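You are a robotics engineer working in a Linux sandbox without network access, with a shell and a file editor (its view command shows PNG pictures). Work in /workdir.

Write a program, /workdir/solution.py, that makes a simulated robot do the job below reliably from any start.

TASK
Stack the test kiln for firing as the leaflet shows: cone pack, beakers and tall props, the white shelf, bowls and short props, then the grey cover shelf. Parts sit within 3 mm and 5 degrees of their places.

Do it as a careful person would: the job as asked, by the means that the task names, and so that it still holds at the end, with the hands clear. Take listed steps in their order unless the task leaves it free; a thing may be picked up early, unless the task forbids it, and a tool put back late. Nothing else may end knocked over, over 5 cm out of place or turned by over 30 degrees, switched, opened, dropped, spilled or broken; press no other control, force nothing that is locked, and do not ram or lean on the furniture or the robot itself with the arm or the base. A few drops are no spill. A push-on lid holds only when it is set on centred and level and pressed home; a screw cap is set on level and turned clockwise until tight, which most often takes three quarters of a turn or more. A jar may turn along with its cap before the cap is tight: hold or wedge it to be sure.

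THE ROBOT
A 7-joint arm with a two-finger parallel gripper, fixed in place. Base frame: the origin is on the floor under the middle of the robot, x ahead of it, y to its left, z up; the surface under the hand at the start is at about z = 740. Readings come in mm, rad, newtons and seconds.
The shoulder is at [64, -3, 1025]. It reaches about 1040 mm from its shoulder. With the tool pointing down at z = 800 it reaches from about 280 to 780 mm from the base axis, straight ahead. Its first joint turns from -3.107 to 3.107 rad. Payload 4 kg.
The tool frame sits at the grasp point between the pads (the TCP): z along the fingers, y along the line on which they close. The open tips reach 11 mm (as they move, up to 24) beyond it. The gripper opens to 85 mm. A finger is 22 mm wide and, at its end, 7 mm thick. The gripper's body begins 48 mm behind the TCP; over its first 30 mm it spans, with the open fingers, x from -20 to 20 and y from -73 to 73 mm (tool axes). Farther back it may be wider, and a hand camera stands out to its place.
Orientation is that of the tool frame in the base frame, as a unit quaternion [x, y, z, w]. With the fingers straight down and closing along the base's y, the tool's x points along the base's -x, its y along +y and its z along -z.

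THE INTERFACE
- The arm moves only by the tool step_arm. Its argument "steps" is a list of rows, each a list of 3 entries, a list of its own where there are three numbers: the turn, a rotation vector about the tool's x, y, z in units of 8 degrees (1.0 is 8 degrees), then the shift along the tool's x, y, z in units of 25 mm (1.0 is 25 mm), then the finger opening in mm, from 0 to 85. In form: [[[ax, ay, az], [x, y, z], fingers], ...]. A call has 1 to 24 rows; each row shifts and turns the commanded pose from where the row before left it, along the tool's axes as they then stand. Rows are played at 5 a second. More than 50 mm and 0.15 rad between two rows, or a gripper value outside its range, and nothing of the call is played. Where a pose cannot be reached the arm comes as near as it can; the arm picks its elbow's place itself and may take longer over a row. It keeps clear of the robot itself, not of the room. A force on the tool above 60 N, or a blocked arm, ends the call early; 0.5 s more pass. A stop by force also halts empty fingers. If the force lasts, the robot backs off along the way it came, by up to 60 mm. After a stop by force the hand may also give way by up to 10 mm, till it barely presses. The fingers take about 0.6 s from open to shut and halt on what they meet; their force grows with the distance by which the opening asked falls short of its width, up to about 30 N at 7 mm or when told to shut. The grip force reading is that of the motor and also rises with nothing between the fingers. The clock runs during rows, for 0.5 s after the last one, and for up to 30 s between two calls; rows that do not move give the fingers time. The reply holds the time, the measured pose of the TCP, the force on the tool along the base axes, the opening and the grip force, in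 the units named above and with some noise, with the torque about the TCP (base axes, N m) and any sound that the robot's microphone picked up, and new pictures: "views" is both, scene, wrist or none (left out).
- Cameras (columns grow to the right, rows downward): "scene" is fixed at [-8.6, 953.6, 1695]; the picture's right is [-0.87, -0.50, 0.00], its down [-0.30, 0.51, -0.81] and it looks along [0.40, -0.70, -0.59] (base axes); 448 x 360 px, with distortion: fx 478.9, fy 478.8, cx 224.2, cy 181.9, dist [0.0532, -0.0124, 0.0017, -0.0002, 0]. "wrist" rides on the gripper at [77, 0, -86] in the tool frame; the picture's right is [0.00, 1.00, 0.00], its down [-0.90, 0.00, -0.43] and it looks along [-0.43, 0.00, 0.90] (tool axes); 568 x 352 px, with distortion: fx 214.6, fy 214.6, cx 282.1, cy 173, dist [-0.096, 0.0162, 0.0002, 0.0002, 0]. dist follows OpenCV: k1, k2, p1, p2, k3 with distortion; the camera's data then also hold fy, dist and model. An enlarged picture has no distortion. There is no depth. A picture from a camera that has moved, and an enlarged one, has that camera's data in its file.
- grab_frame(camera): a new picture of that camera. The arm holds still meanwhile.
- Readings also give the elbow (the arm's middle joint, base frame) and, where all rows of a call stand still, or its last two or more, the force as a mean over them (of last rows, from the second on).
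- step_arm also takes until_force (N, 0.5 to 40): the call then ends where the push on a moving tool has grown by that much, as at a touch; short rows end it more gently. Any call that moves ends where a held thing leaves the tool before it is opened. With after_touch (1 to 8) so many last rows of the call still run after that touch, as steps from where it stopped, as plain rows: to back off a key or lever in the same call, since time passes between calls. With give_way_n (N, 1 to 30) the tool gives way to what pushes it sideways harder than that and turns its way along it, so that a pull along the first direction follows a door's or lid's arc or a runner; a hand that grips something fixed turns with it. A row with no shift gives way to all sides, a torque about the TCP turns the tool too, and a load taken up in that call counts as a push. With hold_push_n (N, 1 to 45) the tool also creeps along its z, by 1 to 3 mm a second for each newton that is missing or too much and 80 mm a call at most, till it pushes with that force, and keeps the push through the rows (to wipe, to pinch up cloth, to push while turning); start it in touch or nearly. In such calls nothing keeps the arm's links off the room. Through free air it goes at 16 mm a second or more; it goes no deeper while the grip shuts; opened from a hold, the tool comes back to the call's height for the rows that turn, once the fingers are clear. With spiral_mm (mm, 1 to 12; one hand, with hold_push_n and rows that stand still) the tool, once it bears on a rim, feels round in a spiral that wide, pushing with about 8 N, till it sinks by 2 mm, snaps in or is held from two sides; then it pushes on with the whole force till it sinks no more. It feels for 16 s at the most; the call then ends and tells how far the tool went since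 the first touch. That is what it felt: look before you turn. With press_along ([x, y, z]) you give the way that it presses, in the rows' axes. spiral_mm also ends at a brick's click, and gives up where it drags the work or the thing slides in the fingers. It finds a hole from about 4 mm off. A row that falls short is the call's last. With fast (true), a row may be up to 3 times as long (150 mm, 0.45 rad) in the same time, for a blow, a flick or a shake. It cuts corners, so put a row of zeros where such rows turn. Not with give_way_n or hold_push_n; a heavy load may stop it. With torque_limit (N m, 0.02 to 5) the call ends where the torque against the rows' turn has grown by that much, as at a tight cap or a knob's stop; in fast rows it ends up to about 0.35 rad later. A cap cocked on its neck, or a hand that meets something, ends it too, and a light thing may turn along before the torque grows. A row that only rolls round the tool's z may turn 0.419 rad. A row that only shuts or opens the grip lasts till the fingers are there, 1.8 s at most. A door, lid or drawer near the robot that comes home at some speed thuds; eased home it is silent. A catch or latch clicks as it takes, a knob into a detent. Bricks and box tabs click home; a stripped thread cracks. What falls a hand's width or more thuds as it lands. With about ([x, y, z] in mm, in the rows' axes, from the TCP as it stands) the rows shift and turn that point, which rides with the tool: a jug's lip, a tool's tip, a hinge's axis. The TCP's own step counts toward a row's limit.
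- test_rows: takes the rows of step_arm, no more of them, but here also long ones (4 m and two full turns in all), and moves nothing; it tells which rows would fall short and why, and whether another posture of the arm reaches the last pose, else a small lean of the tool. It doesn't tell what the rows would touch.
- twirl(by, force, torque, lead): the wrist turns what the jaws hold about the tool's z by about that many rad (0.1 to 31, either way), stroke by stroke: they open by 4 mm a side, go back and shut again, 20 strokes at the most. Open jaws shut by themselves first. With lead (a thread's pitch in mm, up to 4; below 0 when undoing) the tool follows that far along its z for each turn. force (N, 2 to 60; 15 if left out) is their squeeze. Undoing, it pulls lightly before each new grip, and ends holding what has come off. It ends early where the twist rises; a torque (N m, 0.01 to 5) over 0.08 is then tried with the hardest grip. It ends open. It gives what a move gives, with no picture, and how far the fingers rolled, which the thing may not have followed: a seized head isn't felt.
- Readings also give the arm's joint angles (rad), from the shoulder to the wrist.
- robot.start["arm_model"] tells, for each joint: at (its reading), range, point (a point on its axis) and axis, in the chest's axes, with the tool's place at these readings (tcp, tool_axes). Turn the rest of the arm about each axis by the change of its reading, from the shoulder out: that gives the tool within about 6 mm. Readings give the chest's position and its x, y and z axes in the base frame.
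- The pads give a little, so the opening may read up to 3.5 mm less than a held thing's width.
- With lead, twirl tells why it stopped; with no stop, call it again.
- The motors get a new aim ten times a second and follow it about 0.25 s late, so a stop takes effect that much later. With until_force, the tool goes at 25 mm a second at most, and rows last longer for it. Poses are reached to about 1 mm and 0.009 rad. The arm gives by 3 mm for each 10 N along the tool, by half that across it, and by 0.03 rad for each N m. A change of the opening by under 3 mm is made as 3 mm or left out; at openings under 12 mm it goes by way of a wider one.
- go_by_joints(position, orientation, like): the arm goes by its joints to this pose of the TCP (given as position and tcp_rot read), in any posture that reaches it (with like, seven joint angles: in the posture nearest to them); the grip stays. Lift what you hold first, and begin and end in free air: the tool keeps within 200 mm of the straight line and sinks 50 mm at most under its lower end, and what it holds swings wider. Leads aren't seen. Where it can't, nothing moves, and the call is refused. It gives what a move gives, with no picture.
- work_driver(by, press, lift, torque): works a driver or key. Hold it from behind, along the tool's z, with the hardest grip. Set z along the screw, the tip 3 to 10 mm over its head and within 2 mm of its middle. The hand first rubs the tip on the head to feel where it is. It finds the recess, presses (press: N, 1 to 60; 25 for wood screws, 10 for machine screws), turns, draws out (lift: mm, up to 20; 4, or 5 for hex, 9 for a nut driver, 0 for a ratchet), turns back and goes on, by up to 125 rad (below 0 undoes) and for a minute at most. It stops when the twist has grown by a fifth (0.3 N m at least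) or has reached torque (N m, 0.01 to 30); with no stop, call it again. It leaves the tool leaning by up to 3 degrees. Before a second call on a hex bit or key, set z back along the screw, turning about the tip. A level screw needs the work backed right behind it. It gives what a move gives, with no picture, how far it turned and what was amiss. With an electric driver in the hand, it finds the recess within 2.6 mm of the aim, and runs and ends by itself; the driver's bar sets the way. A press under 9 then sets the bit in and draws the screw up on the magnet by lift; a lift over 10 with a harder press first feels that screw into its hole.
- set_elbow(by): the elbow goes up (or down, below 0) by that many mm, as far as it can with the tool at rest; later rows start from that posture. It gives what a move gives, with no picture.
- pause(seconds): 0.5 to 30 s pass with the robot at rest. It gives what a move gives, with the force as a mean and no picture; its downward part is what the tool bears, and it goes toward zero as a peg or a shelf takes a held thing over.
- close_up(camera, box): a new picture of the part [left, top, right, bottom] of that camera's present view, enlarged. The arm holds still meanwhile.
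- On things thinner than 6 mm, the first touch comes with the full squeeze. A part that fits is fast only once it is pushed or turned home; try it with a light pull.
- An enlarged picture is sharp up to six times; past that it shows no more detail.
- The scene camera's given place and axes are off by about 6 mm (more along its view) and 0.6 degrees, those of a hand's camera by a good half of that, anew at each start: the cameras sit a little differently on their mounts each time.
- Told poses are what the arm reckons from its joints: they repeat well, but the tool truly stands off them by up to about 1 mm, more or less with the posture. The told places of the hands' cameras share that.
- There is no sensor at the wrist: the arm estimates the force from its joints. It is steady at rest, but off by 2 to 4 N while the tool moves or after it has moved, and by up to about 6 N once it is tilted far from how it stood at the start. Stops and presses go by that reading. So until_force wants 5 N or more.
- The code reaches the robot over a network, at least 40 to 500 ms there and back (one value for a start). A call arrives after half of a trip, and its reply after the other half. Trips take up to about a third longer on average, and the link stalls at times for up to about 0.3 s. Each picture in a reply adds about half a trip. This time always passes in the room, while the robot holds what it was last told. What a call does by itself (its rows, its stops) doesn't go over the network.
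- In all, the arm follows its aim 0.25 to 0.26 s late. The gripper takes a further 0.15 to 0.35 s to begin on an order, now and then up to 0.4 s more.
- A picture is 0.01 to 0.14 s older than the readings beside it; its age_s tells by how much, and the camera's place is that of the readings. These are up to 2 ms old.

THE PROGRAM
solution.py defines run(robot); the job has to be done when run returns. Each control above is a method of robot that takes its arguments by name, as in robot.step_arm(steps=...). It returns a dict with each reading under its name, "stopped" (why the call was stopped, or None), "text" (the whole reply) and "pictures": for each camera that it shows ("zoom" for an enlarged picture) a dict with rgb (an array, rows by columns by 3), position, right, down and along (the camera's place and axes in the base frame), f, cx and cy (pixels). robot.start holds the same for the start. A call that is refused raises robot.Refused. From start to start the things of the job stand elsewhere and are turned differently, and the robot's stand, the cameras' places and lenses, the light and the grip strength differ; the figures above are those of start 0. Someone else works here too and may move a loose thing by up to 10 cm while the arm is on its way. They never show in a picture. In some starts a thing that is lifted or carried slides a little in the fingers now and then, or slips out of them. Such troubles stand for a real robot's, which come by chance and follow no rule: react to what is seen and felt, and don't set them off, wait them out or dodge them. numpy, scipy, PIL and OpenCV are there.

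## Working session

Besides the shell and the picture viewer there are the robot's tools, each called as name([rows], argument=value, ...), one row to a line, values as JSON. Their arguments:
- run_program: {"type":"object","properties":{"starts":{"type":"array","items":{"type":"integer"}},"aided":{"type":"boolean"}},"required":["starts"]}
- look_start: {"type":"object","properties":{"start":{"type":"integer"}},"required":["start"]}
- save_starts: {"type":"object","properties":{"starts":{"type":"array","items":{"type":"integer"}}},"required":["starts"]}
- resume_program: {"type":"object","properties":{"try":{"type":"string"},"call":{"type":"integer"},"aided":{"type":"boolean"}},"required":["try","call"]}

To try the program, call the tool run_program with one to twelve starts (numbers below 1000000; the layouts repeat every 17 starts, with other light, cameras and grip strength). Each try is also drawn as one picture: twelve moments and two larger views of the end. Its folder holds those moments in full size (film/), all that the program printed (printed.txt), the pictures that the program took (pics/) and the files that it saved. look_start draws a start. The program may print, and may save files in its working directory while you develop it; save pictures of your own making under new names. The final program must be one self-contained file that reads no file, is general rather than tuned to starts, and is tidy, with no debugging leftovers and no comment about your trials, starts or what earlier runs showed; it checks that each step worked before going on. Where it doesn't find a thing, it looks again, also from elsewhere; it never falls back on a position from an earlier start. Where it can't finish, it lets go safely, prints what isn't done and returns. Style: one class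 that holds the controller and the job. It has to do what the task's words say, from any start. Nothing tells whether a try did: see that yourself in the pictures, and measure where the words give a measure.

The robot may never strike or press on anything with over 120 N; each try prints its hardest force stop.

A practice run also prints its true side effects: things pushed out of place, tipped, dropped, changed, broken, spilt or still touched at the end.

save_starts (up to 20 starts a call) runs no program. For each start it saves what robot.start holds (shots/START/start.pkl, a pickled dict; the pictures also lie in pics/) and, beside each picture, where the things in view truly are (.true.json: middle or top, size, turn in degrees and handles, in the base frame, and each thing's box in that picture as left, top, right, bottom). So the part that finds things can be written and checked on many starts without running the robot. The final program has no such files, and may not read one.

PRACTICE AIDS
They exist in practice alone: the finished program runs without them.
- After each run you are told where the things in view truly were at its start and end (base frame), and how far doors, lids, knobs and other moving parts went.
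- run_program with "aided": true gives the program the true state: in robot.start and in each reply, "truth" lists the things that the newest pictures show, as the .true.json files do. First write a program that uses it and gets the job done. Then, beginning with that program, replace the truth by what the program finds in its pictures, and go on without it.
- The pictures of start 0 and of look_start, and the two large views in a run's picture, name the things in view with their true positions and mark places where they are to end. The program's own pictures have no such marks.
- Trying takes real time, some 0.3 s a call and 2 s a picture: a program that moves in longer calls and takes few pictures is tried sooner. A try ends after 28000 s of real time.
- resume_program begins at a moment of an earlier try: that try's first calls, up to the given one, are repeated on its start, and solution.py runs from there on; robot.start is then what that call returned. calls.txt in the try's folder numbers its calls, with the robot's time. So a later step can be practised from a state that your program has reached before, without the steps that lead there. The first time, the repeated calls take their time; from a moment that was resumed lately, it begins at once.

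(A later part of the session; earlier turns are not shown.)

```bash
cd /workdir && cat dev/job.py
```

```text
    # ---- keeping track of the parts ----

    @staticmethod
    def upright(thing):
        return thing.turn[2, 2] > 0.99

    @staticmethod
    def fallen(thing):
        return bool(thing.turn[2, 2] < 0.8)

    def span(self, thing):
        """The heights of the thing's lowest and highest points."""
        heights = self.edge_points(thing)[:, 2]
        return heights.min() - COLLAR_HEIGHT * (KINDS[thing.kind].shape == "shelf"), heights.max()

    def frame(self, thing, margin):
        """Points round the thing that a close look has to take in."""
        kind = KINDS[thing.kind]
        rings = [self.circle(kind.radius + margin, z, count=8)[0] for z in (-margin / 2, kind.height + margin / 2)]
        return self.in_base(thing, np.vstack(rings))

    def on_kiln(self):
        return [thing for thing in self.things if self.apart(self.middle(thing), self.kiln.point) < KILN_RADIUS]

    def covered(self, thing):
        """Whether a shelf of the stack lies over the thing."""
        return any(KINDS[other.kind].shape == "shelf" and other.point[2] > max(thing.point[2], self.kiln.point[2]) + 40
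                   and self.apart(other.point, self.middle(thing)) < KINDS[other.kind].radius for other in self.things)

    def forget(self, thing):
        self.things = [other for other in self.things if other is not thing]

    def update(self, thing, views, reach, doubtful=False):
        """Measures the thing anew in these pictures; tells whether it is there, or None if they do not show its place.
        A doubtful thing may be the other way round and, if it has fallen, lie at any height and tilt."""
        guesses, loose, posts = [thing], doubtful and not self.upright(thing), self.obstacles(thing)
        if self.covered(thing) or self.likeness(thing, views, posts)[1][0] < 0.2:
            return None
        if doubtful and "prop" not in thing.kind:
            on_end = KINDS[thing.kind].shape == "round" and abs(thing.turn[2, 2]) > 0.8
            guesses.append(self.shifted(thing, np.pi * np.eye(6)[3 if on_end else 5], self.middle(thing)))
        fit, moved = (self.best_fit(guesses, views, posts, shift, loose) for shift in (0, reach))
        if moved.likeness > fit.likeness + 0.06:
            fit = moved
        if doubtful and fit.likeness < SURE_FIT and KINDS[thing.kind].shape != "shelf":
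            spot = np.array([*self.middle(thing)[:2], self.span(thing)[0]])
            ways = self.postures(thing.kind, False) + self.postures(thing.kind, True)
            other = self.best_fit([self.resting(thing.kind, spot, *way) for way in ways], views, posts, reach)
            if other.likeness > fit.likeness + 0.06:
                fit = other
        self.note('update', fit, thing) #DEV
        if fit.likeness < GOOD_FIT:
            return False
        thing.point, thing.turn = fit.point, fit.turn
        return True

    def view_from(self, point, side, height, points=None, back=0):
        """A picture of the point from this height over it, this far to its left and this far toward the robot,
        or from as much higher as is safe."""
        outward = self.azimuth(point)
        eye = point + height * UP + side * self.heading(outward + np.pi / 2) - back * self.heading(outward)
        options = np.array([(lift, yaw * DEG, lean * DEG, roll * DEG) for lift in (0, 30, 60, 100, 150)
                            for yaw in (0, -70, 70) for lean in (-12, 0, 14, 28) for roll in (-20, 0, 20)])
        poses = np.array([self.eye_pose(eye + lift * UP, outward + yaw, *tilts) for lift, yaw, *tilts in options])
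        turns = self.turn_of(poses)
        eyes = poses[:, :3] + turns @ self.eye
        right, down, along = self.eye_axes @ np.einsum("nij,ni->jn", turns, point - eyes)
        costs = ((right / along / 1.2) ** 2 + ((down / along + 0.15) / 0.6) ** 2
                 + np.linalg.norm(eyes - eye, axis=1) / 80 + options[:, 1:] ** 2 @ [0.3, 0.5, 1.0]
                 + 100 * ~self.reachable(poses) + 10 * np.maximum(25 - self.clearance(poses, self.moving_shape()), 0))
        self.travel(poses[costs.argmin()])
        return self.look(points)

    def neighbours_unmoved(self, point, busy):
        """Whether the things round this point still stand where they did, as far as a wide picture shows them."""
        view, posts = self.look(), self.cylinders(self.in_hand()) if self.held else self.cylinders(busy)
        shifts = np.mgrid[-2:3:2, -2:3:2, :1].reshape(3, -1).T
        for thing in self.things:
            if thing is busy or thing.doubted or self.covered(thing) or np.linalg.norm(thing.point - point) > 170:
                continue
            share, seen = self.likeness(thing, [view], np.vstack([self.obstacles(thing), posts]), shifts, 2.0)
            self.note('neighbour', thing, (share.max(), seen.mean())) #DEV
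            if seen.mean() > 0.35 and share.max() < 0.4:
                thing.doubted = True
                return False
        return True

    def inspect(self, thing):
        """Measures the thing from two sides, with its height and tilt if it has fallen, or searches for it if it is not
        there; tells whether it was."""
        self.opening = 85.0
        height = 330 if KINDS[thing.kind].shape == "shelf" else 200
        views = [self.view_from(self.middle(thing), side, height, self.frame(thing, 16)) for side in (70, -70)]
        thing.inspected = self.update(thing, views, 9, doubtful=True) is not False
        if not thing.inspected:
            self.refuted.append(thing)
            self.search(thing)
        return thing.inspected

    def review(self, views):
        """Checks the known things against wide pictures. These show a part in the stack poorly, so a close look
        has to settle whether it is gone."""
        for thing in sorted(self.things, key=lambda thing: -thing.point[2]):
            before = thing.point, thing.turn
            gone = self.update(thing, views, 6) is False
            if gone and self.apart(thing.point, self.kiln.point) > KILN_RADIUS:
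                self.forget(thing)
            elif gone or np.linalg.norm(thing.point - before[0]) > 4.5:
                thing.place, thing.inspected = None, False
            else:
                thing.point, thing.turn = before

    def survey(self):
        """Looks over the whole table, and again from elsewhere while parts are missing."""
        for spots, height in SURVEYS:
            views = []
            for x, y in spots:
                self.travel(self.eye_pose(self.in_base(self.kiln, np.array([x, y, height])), 0.0, 14 * DEG))
                self.opening = 85.0
                views.append(self.look())
            self.review(views)
            self.find_parts(views)
            if not self.missing():
                return

    def search(self, thing):
        """Looks for a thing that is not where it was."""
        print(f"Looking again for the {thing.kind}.")
        self.forget(thing)
        self.rise(max(0, self.table + 200 - self.pose()[2]), 25)
        self.opening = 85.0
        views = [self.view_from(thing.point, side, 340) for side in (90, -90)]
        self.review(views)
        self.find_parts(views, FAIR_FIT)
        if self.missing():
            self.survey()

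    # ---- grips ----

    def ways_to_hold(self, name, turning):
        """The grips on a part, as hand poses in its own frame: from above, or from all sides for turning it over.
        Grips of one family are alike but for the part's symmetry."""
        kind, grips = KINDS[name], []
        all_round = np.arange(0, 360, 2.5) * DEG

        def add(tips, yaws, roll, lean, width, family, cost=0.0, play=16):
            tcp = tips - self.tip(width) * self.turn_of([0, 0, 0, 0, roll, lean])[:, 2]
            grips.extend(Record(pose=np.array([*self.spin(yaw) @ tcp, yaw, roll, lean]), width=width,
                                opening=min(width + play, 85), family=(roll, lean, *family), cost=cost) for yaw in yaws)

        leans = np.arange(-180, 180, 7.5) if turning else np.arange(-10, 56, 2.5 if kind.shape == "shelf" else 5)
        for lean in leans * DEG:
            sine, cosine = np.sin(lean), np.cos(lean)
            if kind.shape == "round":
                holds = [(0.62 * kind.height, 4), (0.62 * kind.height, 10)]
                for z, depth in holds if turning else [(kind.height - kind.hold, kind.hold)]:
                    tips = np.array([depth * sine, 0, z - depth * cosine])
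                    add(tips, all_round[::4], 0, lean, 2 * kind.radius, [depth], cost=(depth < 5) / 2)
            elif kind.shape == "pack":
                for yaw, width in zip(np.arange(4) * np.pi / 2, PACK_SIZE[[1, 0, 1, 0]]):
                    for ahead in (5, -1):
                        tips = np.array([ahead * sine, 0, 2.5 + 11 * abs(sine)])
                        cost = (width == PACK_SIZE[0]) / 2 + (5 - ahead) / 10
                        add(tips, [yaw], 0, lean, width, [yaw, ahead], cost)
            elif 0 <= lean < 42 * DEG:
                depth = max(2, 13 - 22 * sine)
                sunk = 22 * cosine + (depth + 22 * sine) * np.tan(lean)
                inner = 4.7 + min(3, (32.4 - sunk) / 2)
                for side, front in ((0, inner + sunk), (np.pi, -inner)):
                    tips = np.array([front - 11 * cosine, 0, kind.height - depth - 11 * sine])
                    add(tips, THIRDS + side, 0, lean, SPOKE_WIDTH, [side], play=7)
        if turning and kind.shape == "round":
            for side in (-1, 1):
                tips = np.array([0, 7 * side, kind.height / 2])
                add(tips, all_round, side * np.pi / 2, 0, kind.height, [], cost=4)
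        return grips

    def on(self, place, poses):
        """Hand poses given in the frame of a thing or a place, in the base frame."""
        return self.pose_of(self.in_base(place, poses), place.turn @ self.turn_of(poses))

    def grip_costs(self, grips, place, thing):
        """How awkward each grip is on the thing when it is at this place; infinite where it cannot be done."""
        poses = self.on(place, np.array([grip.pose for grip in grips]))
        headroom = 30 if KINDS[thing.kind].shape == "shelf" else 60
        possible = ((abs(poses[:, 4]) < 0.45) & (abs(poses[:, 5]) < 1.2)
                    & self.reachable(poses, thing) & self.reachable(self.raised(poses, headroom), thing))
        ground = self.span(place)[0]
        level = max(ground, place.point[2]) if self.upright(place) else ground
        gaps = np.full(len(grips), -1.0)
        for width, opening in {(grip.width, grip.opening) for grip in grips}:
            these = possible & np.array([grip.width == width for grip in grips])
            these[these] = self.lowest(poses[these], self.hand_shape(width)) > ground + 1.2
            if these.any():
                gaps[these] = self.clearance(poses[these], self.hand_shape(opening), thing, level)
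        twist = abs(poses[:, 3] - self.azimuth(poses))
        strain = np.maximum(np.linalg.norm(self.wrist(poses), axis=1) - self.stretch(None)[1] + 20, 0) / 40
        costs = 0.5 * twist**2 + poses[:, 4:] ** 2 @ [8, 2] + strain + 6 * np.exp(-np.maximum(gaps, 0) / 4)
        for failed in self.failed_grips:
            costs += (self.apart(poses, failed) < 12) & (abs(poses[:, 3] - failed[3]) < 0.4)
        return np.where(gaps > 1, costs, np.inf)

    def choose_grip(self, thing, place, origin=None):
        """The best grip to take the thing by, and the grip of its family that it is set down by."""
        origin = origin or thing
        grips = self.grips[thing.kind, self.fallen(origin) or self.fallen(place)]
        taking, setting = self.grip_costs(grips, origin, thing), self.grip_costs(grips, place, thing)
        best = {}
        for index in np.argsort(-setting):
            best[grips[index].family] = index
        costs = taking + [setting[best[grip.family]] + grip.cost for grip in grips]
        if np.isinf(costs.min()):
            return None
        grip = grips[costs.argmin()]
        return Record(taking=grip, setting=grips[best[grip.family]], cost=costs.min())

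    def spare_spots(self, thing):
        """Spots on the open table with room for the thing, the best first."""
        shelf, radius = KINDS[thing.kind].shape == "shelf", KINDS[thing.kind].radius
        posts = self.obstacles(None if shelf else thing)
        fan = self.heading(np.arange(-70, 71, 5) * DEG)
        spots = np.vstack([self.shoulder + reach * fan for reach in range(400, 660, 50)])
        spots[:, 2] = self.table
        behind, beside, _ = (spots - self.kiln.point).T
        spots = spots[(behind > radius + 70 - TABLE_FRONT) & (abs(beside) < 560)]
        room = (self.apart(spots[:, None], posts) - posts[:, 3]).min(1) - radius
        ample = 70 if self.upright(thing) else 130
        merit = np.minimum(room, ample) - 0.03 * np.linalg.norm(spots - thing.point, axis=1)
        spots = self.peaks(np.where(room > 15, merit, -np.inf), spots, -np.inf, 90, 5)
        if shelf:
            empty = [np.array(rest[:3]) for rest in self.rests
                     if all(self.apart(other.point, rest) > radius + KINDS[other.kind].radius for other in self.things)]
            spots = empty + [spot + COLLAR_HEIGHT * UP for spot in spots]
        return spots

    def spare_place(self, thing):
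        """Where and how to set the thing down so that it gets nearer to being put in its place: standing if that can
        be done, else lying so that it can be stood up next."""
        yaws = np.arange(0, 360, 30) * DEG if KINDS[thing.kind].shape != "round" else [0.0]
        spots, place = self.spare_spots(thing), next(place for place in self.places if place.kind == thing.kind)
        for lying in (False, True) if self.fallen(thing) else (False,):
            for spot in spots:
                standing = [Record(kind=thing.kind, point=spot, turn=self.spin(yaw)) for yaw in yaws]
                steps = [(step, [place]) for step in standing]
                if lying:
                    ways = self.postures(thing.kind, True)[:24:3]
                    steps = [(self.resting(thing.kind, spot, *way), standing[::3]) for way in ways]
                options = []
                for step, goals in steps:
                    there = self.choose_grip(thing, step)
                    onward = [self.choose_grip(thing, goal, step) for goal in goals if there]
                    options += [(there.cost + plan.cost, step) for plan in onward if plan]
                    if there and not lying and not any(onward):
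                        options.append((there.cost + 20, step))
                if options:
                    return min(options, key=lambda option: option[0])[1]
        return None

    def gets_boxed_in(self, thing):
        """Whether the stack, by the time the part is due, would leave the hand too little room at it."""
        top = max(place.point[2] for place in self.places if place.kind == thing.kind) + 55
        grips = self.grips[thing.kind, False]
        now = self.grip_costs(grips, thing, thing).min()
< truncated lines 264-293 >
...t self.neighbours_unmoved(thing.point, thing):
                self.search(thing)
                return None
            feasible = np.isfinite(self.grip_costs([grip], thing, thing)[0])
            if feasible and self.near(self.on(thing, grip.pose), aim, 6, 0.12):
                plan.height = height
                return plan
        return None

    def take(self, thing, plan):
        """Grips the thing and lifts it off; tells whether it is in the hand. A shelf is lifted as soon as the
        fingers have shut, so that it is not squeezed for long while it bears on its rest."""
        grip = plan.taking
        if self.descend(self.on(thing, grip.pose), plan.height - 3):
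            pose, self.opening = self.pose(), 0.0
            lifts = (0, 7, 10, 10) if KINDS[thing.kind].shape == "shelf" else (0, 0, 0)
            shut = self.play(np.array([self.raised(pose, lift) for lift in lifts]))
            self.note('shut', thing) #DEV
            if shut and abs(self.reading["width"] - grip.width + 1) < 4:
                turn = self.turn_of(grip.pose).T
                point = (thing.point - pose[:3]) @ self.turn_of(pose)
                point[1] = -turn[1] @ grip.pose[:3]
                self.held = Record(thing=thing, width=self.reading["width"], turn=turn, point=point)
                thing.place = None
                self.rise(20 - lifts[-1], 8)
                return True
            if self.pose()[2] > pose[2] + 5:
                self.straight(self.raised(pose, 2), 5, until_force=8)
            self.fingers(grip.opening)
        self.failed_grips.append(self.pose())
        self.rise(plan.height + 10)
        self.search(thing)
        return False

    def in_hand(self):
        turn, held = self.measured_turn(), self.held
        return Record(kind=held.thing.kind, point=self.reading["position"] + turn @ held.point, turn=turn @ held.turn)

    def measure_held(self, steady=False):
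        """Looks at how the part sits in the fingers, in which it may have slid or, unless it hangs steady, swung."""
        thing, tcp, turn = self.in_hand(), np.array(self.reading["position"]), self.measured_turn()
        frame, posts = self.frame(thing, 8), self.obstacles(self.held.thing)
        view = self.look(np.vstack([frame, frame - 18 * UP]))
        across = turn[:, 1]
        level = np.cross(across, UP)
        freedom = np.zeros((6, 6))
        freedom[:3, :3] = 8 * UP, level, 0.3 * across
        freedom[3:, 3:] = (0.015 if steady else 0.04) * across, 0.01 * level, 0.01 * UP
        slides = np.arange(-27, 5, 1.5)[:, None] * UP
        fits = []
        for swing in [0] if steady else [0, -1.5, 1.5, -3, 3, -5, 5, -8, 8]:
            shares = self.likeness(self.shifted(thing, swing * freedom[3], tcp), [view], posts, slides, 1.5)[0]
            for slide in [0 * UP] + self.peaks(shares, slides, 0, 4, 3 if steady else 1):
                fit = self.refine(thing, [view], posts, freedom, tcp, np.array([slide[2] / 8, 0, 0, swing, 0, 0]))
                risen = max(fit.point[2] - thing.point[2] - 1, 0)
                fit.likeness = self.likeness(fit, [view], posts, slack=0.8)[0][0] - 0.02 * abs(swing) - 0.02 * risen
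                fits.append(fit)
        fit = max(fits, key=lambda fit: fit.likeness)
        self.note('held', fit, thing) #DEV
        if fit.likeness > 0.5:
            self.held.point, self.held.turn = turn.T @ (fit.point - tcp), turn.T @ fit.turn

    def set_down(self, place, plan):
        """Sets the held part down at the place and lets go; tells whether it got there."""
        thing = self.held.thing
        wanted = self.turn_of(self.on(place, plan.setting.pose)) @ self.turn_of(plan.taking.pose).T

        def goal():
            turn = wanted @ self.held.turn.T
            return self.pose_of(place.point + AIM - turn @ self.held.point, turn)

        if not self.travel(self.raised(goal(), 30)) or not self.neighbours_unmoved(place.point, thing):
            return False
        hanging = KINDS[thing.kind].shape == "round" and self.upright(thing) and self.upright(place)
        for steady in (hanging, False, False):
            self.measure_held(steady)
            self.descend(goal(), 12)
            self.note('down', self.in_hand(), place) #DEV
            if not self.holds():
                return False
            if self.pose()[2] < goal()[2] + 2.5:
                break
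            self.rise(100 if hanging else 30)
        else:
            return False
        self.fingers(plan.setting.opening)
        self.held = None
        thing.point, thing.turn = place.point, wanted
        self.rise(self.span(thing)[1] + 22 - self.lowest(self.pose()[None], self.hand_shape(self.opening))[0], 12)
        return True

    def let_go(self):
        """Puts what the hand still holds back where it came from, or else straight down."""
        if self.holds():
            thing = self.held.thing
            turn = thing.turn @ self.held.turn.T
            goal = self.pose_of(thing.point - turn @ self.held.point, turn)
            if not self.travel(self.raised(goal, 30)):
                goal = self.raised(self.pose(), self.table - self.span(self.in_hand())[0])
            self.descend(goal, min(12, self.pose()[2] - goal[2]))
        else:
            print(f"The {self.held.thing.kind} slipped out of the fingers.")
        self.fingers(min(self.held.width + 14, 85))
        self.forget(self.held.thing)
        self.held = None
        self.rise(max(60, self.table + 200 - self.pose()[2]), 20)

    @staticmethod
    def offset(thing, place):
        """How far the thing is from the place, as a share of what is allowed."""
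        shape, swing = KINDS[thing.kind].shape, place.turn.T @ thing.turn
        period = {"round": 1e-9, "pack": 2 * np.pi, "shelf": 120 * DEG}[shape]
        yaw = (np.arctan2(swing[1, 0], swing[0, 0]) + period / 2) % period - period / 2
        tilt = np.arccos(np.clip(swing[2, 2], -1, 1))
        return max(np.linalg.norm(thing.point - place.point) / 3, np.hypot(yaw, tilt) / (5 * DEG))

    def carry(self, thing, place):
        """Moves the thing to the place, and sees afterward where it is."""
        self.note('carry', thing, place) #DEV
        self.begun = True
        plan, stood = self.approach(thing, place), self.upright(thing)
        if plan is None or not self.take(thing, plan):
            return
        if not self.set_down(place, plan):
            self.let_go()
            self.survey()
            return
        thing.inspected = stood and self.upright(thing)
        if self.update(thing, [self.look(self.frame(thing, 12))], 9) is False:
            self.forget(thing)
            self.survey()

    # ---- the job ----

    def lay_out(self):
        """The places of all parts, in the order in which they are filled."""
        shelf = KINDS["tall prop"].height
        upper = shelf + KINDS["white shelf"].height
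        polar = [(0, 0, 0),
                 *((BEAKER_CIRCLE, bearing, 0) for bearing in BEAKER_PLACES.values()),
                 *((COLLAR_CIRCLE, bearing, 0) for bearing in THIRDS),
                 (0, 0, shelf),
                 *((BOWL_CIRCLE, bearing + 60 * DEG, upper) for bearing in THIRDS),
                 *((COLLAR_CIRCLE, bearing, upper) for bearing in THIRDS),
                 (0, 0, upper + KINDS["short prop"].height)]
        for name, (radius, bearing, z) in zip(PARTS, polar):
            point = self.in_base(self.kiln, radius * self.heading(np.float64(bearing)) + z * UP)
            turn = self.kiln.turn @ self.spin(-np.pi / 2 * (name == "cone pack"))
            self.places.append(Record(kind=name, point=point, turn=turn, stage=z + (name != "cone pack"), tries=0))

    def open_places(self):
        """The places still to be filled. A part counts as placed when it is well within the tolerance, or just
        within it after several tries."""
        for place in self.places:
            for thing in self.things:
                if (thing.kind == place.kind and thing.place is None and not self.covered(thing)
                        and self.offset(thing, place) < (0.6 if place.tries < 3 else 0.9)):
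                    thing.place = place
        return [place for place in self.places if not any(thing.place is place for thing in self.things)]

    def target(self, place):
        """The place as it is aimed at: what stands on the white shelf goes by where that shelf has come to lie."""
        shelf = next(thing for thing in self.things if thing.kind == "white shelf")
        if shelf.place is None or place.point[2] < shelf.point[2] + 5:
            return place
        yaw = np.arctan2(*(shelf.place.turn.T @ shelf.turn)[1::-1, 0])
        moved = shelf.point + self.spin((yaw + 60 * DEG) % (120 * DEG) - 60 * DEG) @ (place.point - shelf.place.point)
        share = 0.5 if place.kind == "bowl" else 1.0
        return Record(kind=place.kind, point=place.point + share * (moved - place.point) * [1, 1, 0], turn=place.turn)

    def check_stack(self):
        """Looks into the stack from three sides; tells whether all that it shows of the placed parts is in order."""
        placed = [thing for thing in self.things if thing.place]
        top = max(self.span(thing)[1] for thing in placed) - self.kiln.point[2]
        points = np.vstack([self.circle(115, z, self.kiln.point, 12)[0] for z in (0, top)])
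        self.opening = 85.0
        views = [self.view_from(self.kiln.point, side, 290, points, back)
                 for side, back in ((240, 0), (0, 220), (-240, 0))]
        sound = True
        for thing in placed:
            if self.covered(thing):
                share, seen = self.coloured_share(thing, views)
                self.note('covered', thing, (share, seen)) #DEV
                if seen > 0.03 and share < 0.5 and not thing.doubted:
                    thing.place, thing.doubted, sound = None, True, False
            elif self.update(thing, views, 6) is False and not self.inspect(thing):
                return False
            elif self.offset(thing, thing.place) > 0.9:
                thing.place, sound = None, False
        self.find_parts(views, FAIR_FIT)
        return sound

    def in_the_way(self, due, place):
        """The highest part on the kiln that has to come off before the due one can go to this place, if any."""
        def blocks(thing):
            if thing.place:
                return thing.place.stage > place.stage
            return thing.kind != place.kind or self.apart(self.middle(thing), place.point) < 65

        blocking = [thing for thing in self.on_kiln() if thing is not due and blocks(thing)]
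        return max(blocking, key=lambda thing: self.span(thing)[1], default=None)

    def put_aside(self, thing):
        """A move of the thing to the open table or, where the hand has no room at it, of one of its neighbours
        or of the top of the stack."""
        def gap(other):
            return self.apart(self.middle(other), self.middle(thing)) - KINDS[other.kind].radius

        others = [other for other in self.things if other is not thing]
        placed = [other for other in others if other.place]
        beside = [other for other in others if gap(other) < 130 and abs(self.span(other)[0] - self.span(thing)[0]) < 40
                  and (other.place is None or other.point[2] > thing.point[2] - 25)]
        if not self.graspable(thing, beside):
            top = max(placed, key=lambda other: self.span(other)[1], default=None)
            beside = [top] if self.graspable(thing, beside + placed) else []
        for other in [thing, *sorted(beside, key=gap)]:
            spare = self.spare_place(other)
            if spare:
                return other, spare
        return thing, None

    def next_move(self, place):
        """The part to move next and where to, for this place to be filled."""
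        def distances(thing):
            return max(self.apart(thing.point, self.kiln.point), KILN_RADIUS), self.apart(thing.point, place.point)

        loose = [thing for thing in self.things if thing.place is None]
        due = min((thing for thing in loose if thing.kind == place.kind), key=distances)
        blocking = self.in_the_way(due, place)
        if blocking:
            return self.put_aside(blocking)
        for thing in loose:
            if thing is due or KINDS[thing.kind].shape != "round":
                continue
            if self.fallen(thing) or self.gets_boxed_in(thing):
                other, spare = self.put_aside(thing)
                if spare:
                    return other, spare
        if self.fallen(due) or self.choose_grip(due, self.target(place)) is None:
            return self.put_aside(due)
        place.tries += 1
        return due, self.target(place)

    def look_under_shelf(self):
        """Moves a shelf that a lost part may have rolled under; tells whether there was one left to move."""
        for thing in self.things:
            if KINDS[thing.kind].shape == "shelf" and thing.place is None and thing.kind not in self.looked_under:
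                self.looked_under.append(thing.kind)
                spare = self.spare_place(thing)
                if spare:
                    self.carry(thing, spare)
                    return True
        return False

    def stack(self):
        """Fills the places in their order; gives the reason if it cannot go on."""
        if not self.measure_kiln():
            return "the kiln was not found"
        self.lay_out()
        for _ in range(80):
            if self.missing():
                self.survey()
            if not all(thing.inspected or self.inspect(thing) for thing in self.things):
                continue
            waiting = self.open_places()
            if self.missing():
                if self.begun and self.look_under_shelf():
                    continue
                return "not found: " + ", ".join(self.missing())
            if (not waiting or KINDS[waiting[0].kind].shape == "shelf") and not self.check_stack():
                continue
            if not waiting:
                return None
            thing, goal = self.next_move(waiting[0])
            if goal is None:
                return f"the hand finds no way to take the {thing.kind}"
            self.carry(thing, goal)
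        return "too many tries"

    def run(self):
        try:
            self.unfold()
            trouble = self.stack()
        except self.robot.Refused as refusal:
            trouble = f"a move was refused ({refusal})"
        with suppress(self.robot.Refused):
            if self.held:
                self.let_go()
            self.opening = 85.0
            self.unfold()
        if trouble:
            undone = [place.kind for place in self.open_places()] if self.places else PARTS
            print(f"Not finished: {trouble}. Not in place: {', '.join(undone)}.")
        else:
            print("The kiln is stacked.")


def run(robot):
    KilnStacker(robot).run()
```

```bash
cd /workdir && sed -n 258,300p dev/job.py; cat runs/042_start141/printed.txt; cat dev/r5.py; cat dev/r3.py; cat dev/off.py; tail -120 runs/042_start141/calls.txt | cut -c1-150 | head -5
```

```text
    def gets_boxed_in(self, thing):
        """Whether the stack, by the time the part is due, would leave the hand too little room at it."""
        top = max(place.point[2] for place in self.places if place.kind == thing.kind) + 55
        grips = self.grips[thing.kind, False]
        now = self.grip_costs(grips, thing, thing).min()
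        self.rests.append((*self.kiln.point[:2], top, KINDS["white shelf"].radius))
        later = self.grip_costs(grips, thing, thing).min()
        self.rests.pop()
        return later >= now + 1.2

    def graspable(self, thing, gone):
        """Whether the hand would have room at the thing if these others were gone."""
        known = self.things
        self.things = [other for other in known if not any(other is one for one in gone)]
        costs = self.grip_costs(self.grips[thing.kind, self.fallen(thing)], thing, thing)
        self.things = known
        return np.isfinite(costs).any()

    # ---- moving one part ----

    def approach(self, thing, place):
        """Brings the open hand just over the thing and aims it by a close look; gives the grips to use, or None."""
        for _ in range(3):
            plan = self.choose_grip(thing, place)
            if plan is None:
                return None
            grip = plan.taking
            aim = self.on(thing, grip.pose)
            height = self.span(thing)[1] + 9 - self.lowest(aim[None], self.hand_shape(grip.opening))[0]
            self.opening = min(self.opening, grip.opening)
            if not self.travel(self.raised(aim, height)):
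                return None
            self.fingers(grip.opening)
            there = self.update(thing, [self.look(self.frame(thing, 10))], 6)
            if there is False or not self.neighbours_unmoved(thing.point, thing):
                self.search(thing)
                return None
            feasible = np.isfinite(self.grip_costs([grip], thing, thing)[0])
            if feasible and self.near(self.on(thing, grip.pose), aim, 6, 0.12):
                plan.height = height
                return plan
        return None
The short prop slipped out of the fingers.
Not finished: the hand finds no way to take the short prop. Not in place: short prop, short prop, short prop, grey shelf.
exec(open('/workdir/dev/rp.py').read())
a,V=replay('042_start141'); ns=sorted(V)[-18:]
for n in ns: print(n,V[n].tcp.round(),round(V[n].f))
ims=[]
for n in ns[-16:]:
    i=cv2.resize(V[n].rgb[...,::-1],(400,int(400*V[n].rgb.shape[0]/V[n].rgb.shape[1])))[:260]; i=np.pad(i,((0,260-i.shape[0]),(0,0),(0,0))); cv2.putText(i,str(n),(5,20),0,.7,(0,255,255),2); ims.append(i)
cv2.imwrite('/workdir/v/r5.png',np.vstack([np.hstack(ims[i:i+4]) for i in (0,4,8,12)]))
exec(open('/workdir/dev/rp.py').read())
a,V=replay('031_start117')
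D=lambda ns:[a.develop(fl(V[n])) for n in ns]
a.find_parts(D([20,22,24,26,28,30])); rests=[tuple(map(float,r)) for r in a.rests]
T=[t for t in a.things if t.kind in('short prop','bowl','grey shelf','white shelf')]
for t in T:
    if t.kind=='bowl' and t.point[0]>750: t.point=np.array([482,-425,t.point[2]])
T+=[Record(kind=p.kind,point=p.point,turn=p.turn) for p in a.places[:7]]
open('/workdir/solution.py','w').write(open('/workdir/dev/all.py').read()+open('/workdir/dev/spy.py').read()+f'''
def _mk(s):
    s.mount=np.array({a.mount.tolist()}); s.kiln=Record(point=np.array({a.kiln.point.tolist()}),turn=np.array({a.kiln.turn.tolist()})); s.cast=np.array({a.cast.tolist()}); s.table=s.kiln.point[2]-60; s.rests={rests}; s.begun=True
    s.things=[Record(kind=k,point=np.array(p),turn=np.array(t),place=None,doubted=False,inspected=True) for k,p,t in {[(t.kind,t.point.tolist(),t.turn.tolist()) for t in T]}]
    s.lay_out(); s.open_places(); s.lay_out=lambda:None
    s.search(next(t for t in s.things if t.kind=='white shelf'))
    return True
Dev.measure_kiln=_mk
''')
print([t.kind for t in T],rests)
import sys,glob,pickle,time
sys.path.insert(0,'/workdir'); sys.path.insert(0,'/workdir/dev')
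from sheet import sheet
exec(open('/workdir/dev/all.py').read())
np.set_printoptions(precision=2,suppress=True,linewidth=200)
NAMES={'tall kiln prop':'tall prop','short kiln prop':'short prop','white kiln shelf':'white shelf','grey cover shelf':'grey shelf','small pink bowl':'bowl'}
RUNS=['006','007']+['012_start%d/'%k for k in (1,2,3,7,13,16)]
def load(run):
    L=pickle.load(open(glob.glob(f'/workdir/runs/{run}'+('' if run.endswith('/') else '*/')+'log.pkl')[0],'rb'))
    a=KilnStacker(Record(start=L['start'])); a.mount=L['mount']; a.kiln=L['kiln']; a.table=a.kiln.point[2]-60
    v=fl(L['views'][0]); P=np.vstack([a.circle(r,-60,a.kiln.point)[0] for r in (170,200,230)])[None]; px=a.project(v,P); ok=a.sample(a.unhidden(v),px)[0]>.9
    a.cast=np.median(a.chroma(a.sample(v.rgb,px)[0][ok]),0)
    a.cast=L.get('cast',a.cast)
    return a,L['views']
def fl(v):
    w=Record(**vars(v)); w.rgb=v.rgb.astype(np.float32); return w
def truth(a,v):
    out=[]
    for t in v.truth:
        n=NAMES.get(t['name'],t['name'])
        if n in KINDS: out.append(Record(kind=n,point=np.array([*t['centre'][:2],t['foot_top_z'][0]+7*('shelf' in n)]),turn=a.spin((t['yaw']+90*('shelf' in n))*DEG),tilt=t['tilt'],done=False))
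    return out

def draw(a,v,things,scale=1.5,col=(0,255,0),im=None):
    if im is None: im=cv2.resize(v.rgb[...,::-1].astype(np.uint8),None,fx=scale,fy=scale,interpolation=cv2.INTER_CUBIC)
    for t in things:
        e=a.contour(t,v,a.obstacles(getattr(t,'orig',t))); px=a.project(v,e.points); c=a.sample(a.unhidden(v),px[None])[0]
        for p,w,k in zip(px,e.weight,c):
            if w>0 and k>.5: cv2.circle(im,tuple(np.rint(((p+.5)*scale-.5)*8).astype(int)),6,col,-1,cv2.LINE_AA,3)
    return im
108 220.9 s close_up
109 221.2 s close_up
110 224.0 s step_arm
111 226.4 s step_arm
112 228.2 s step_arm
```

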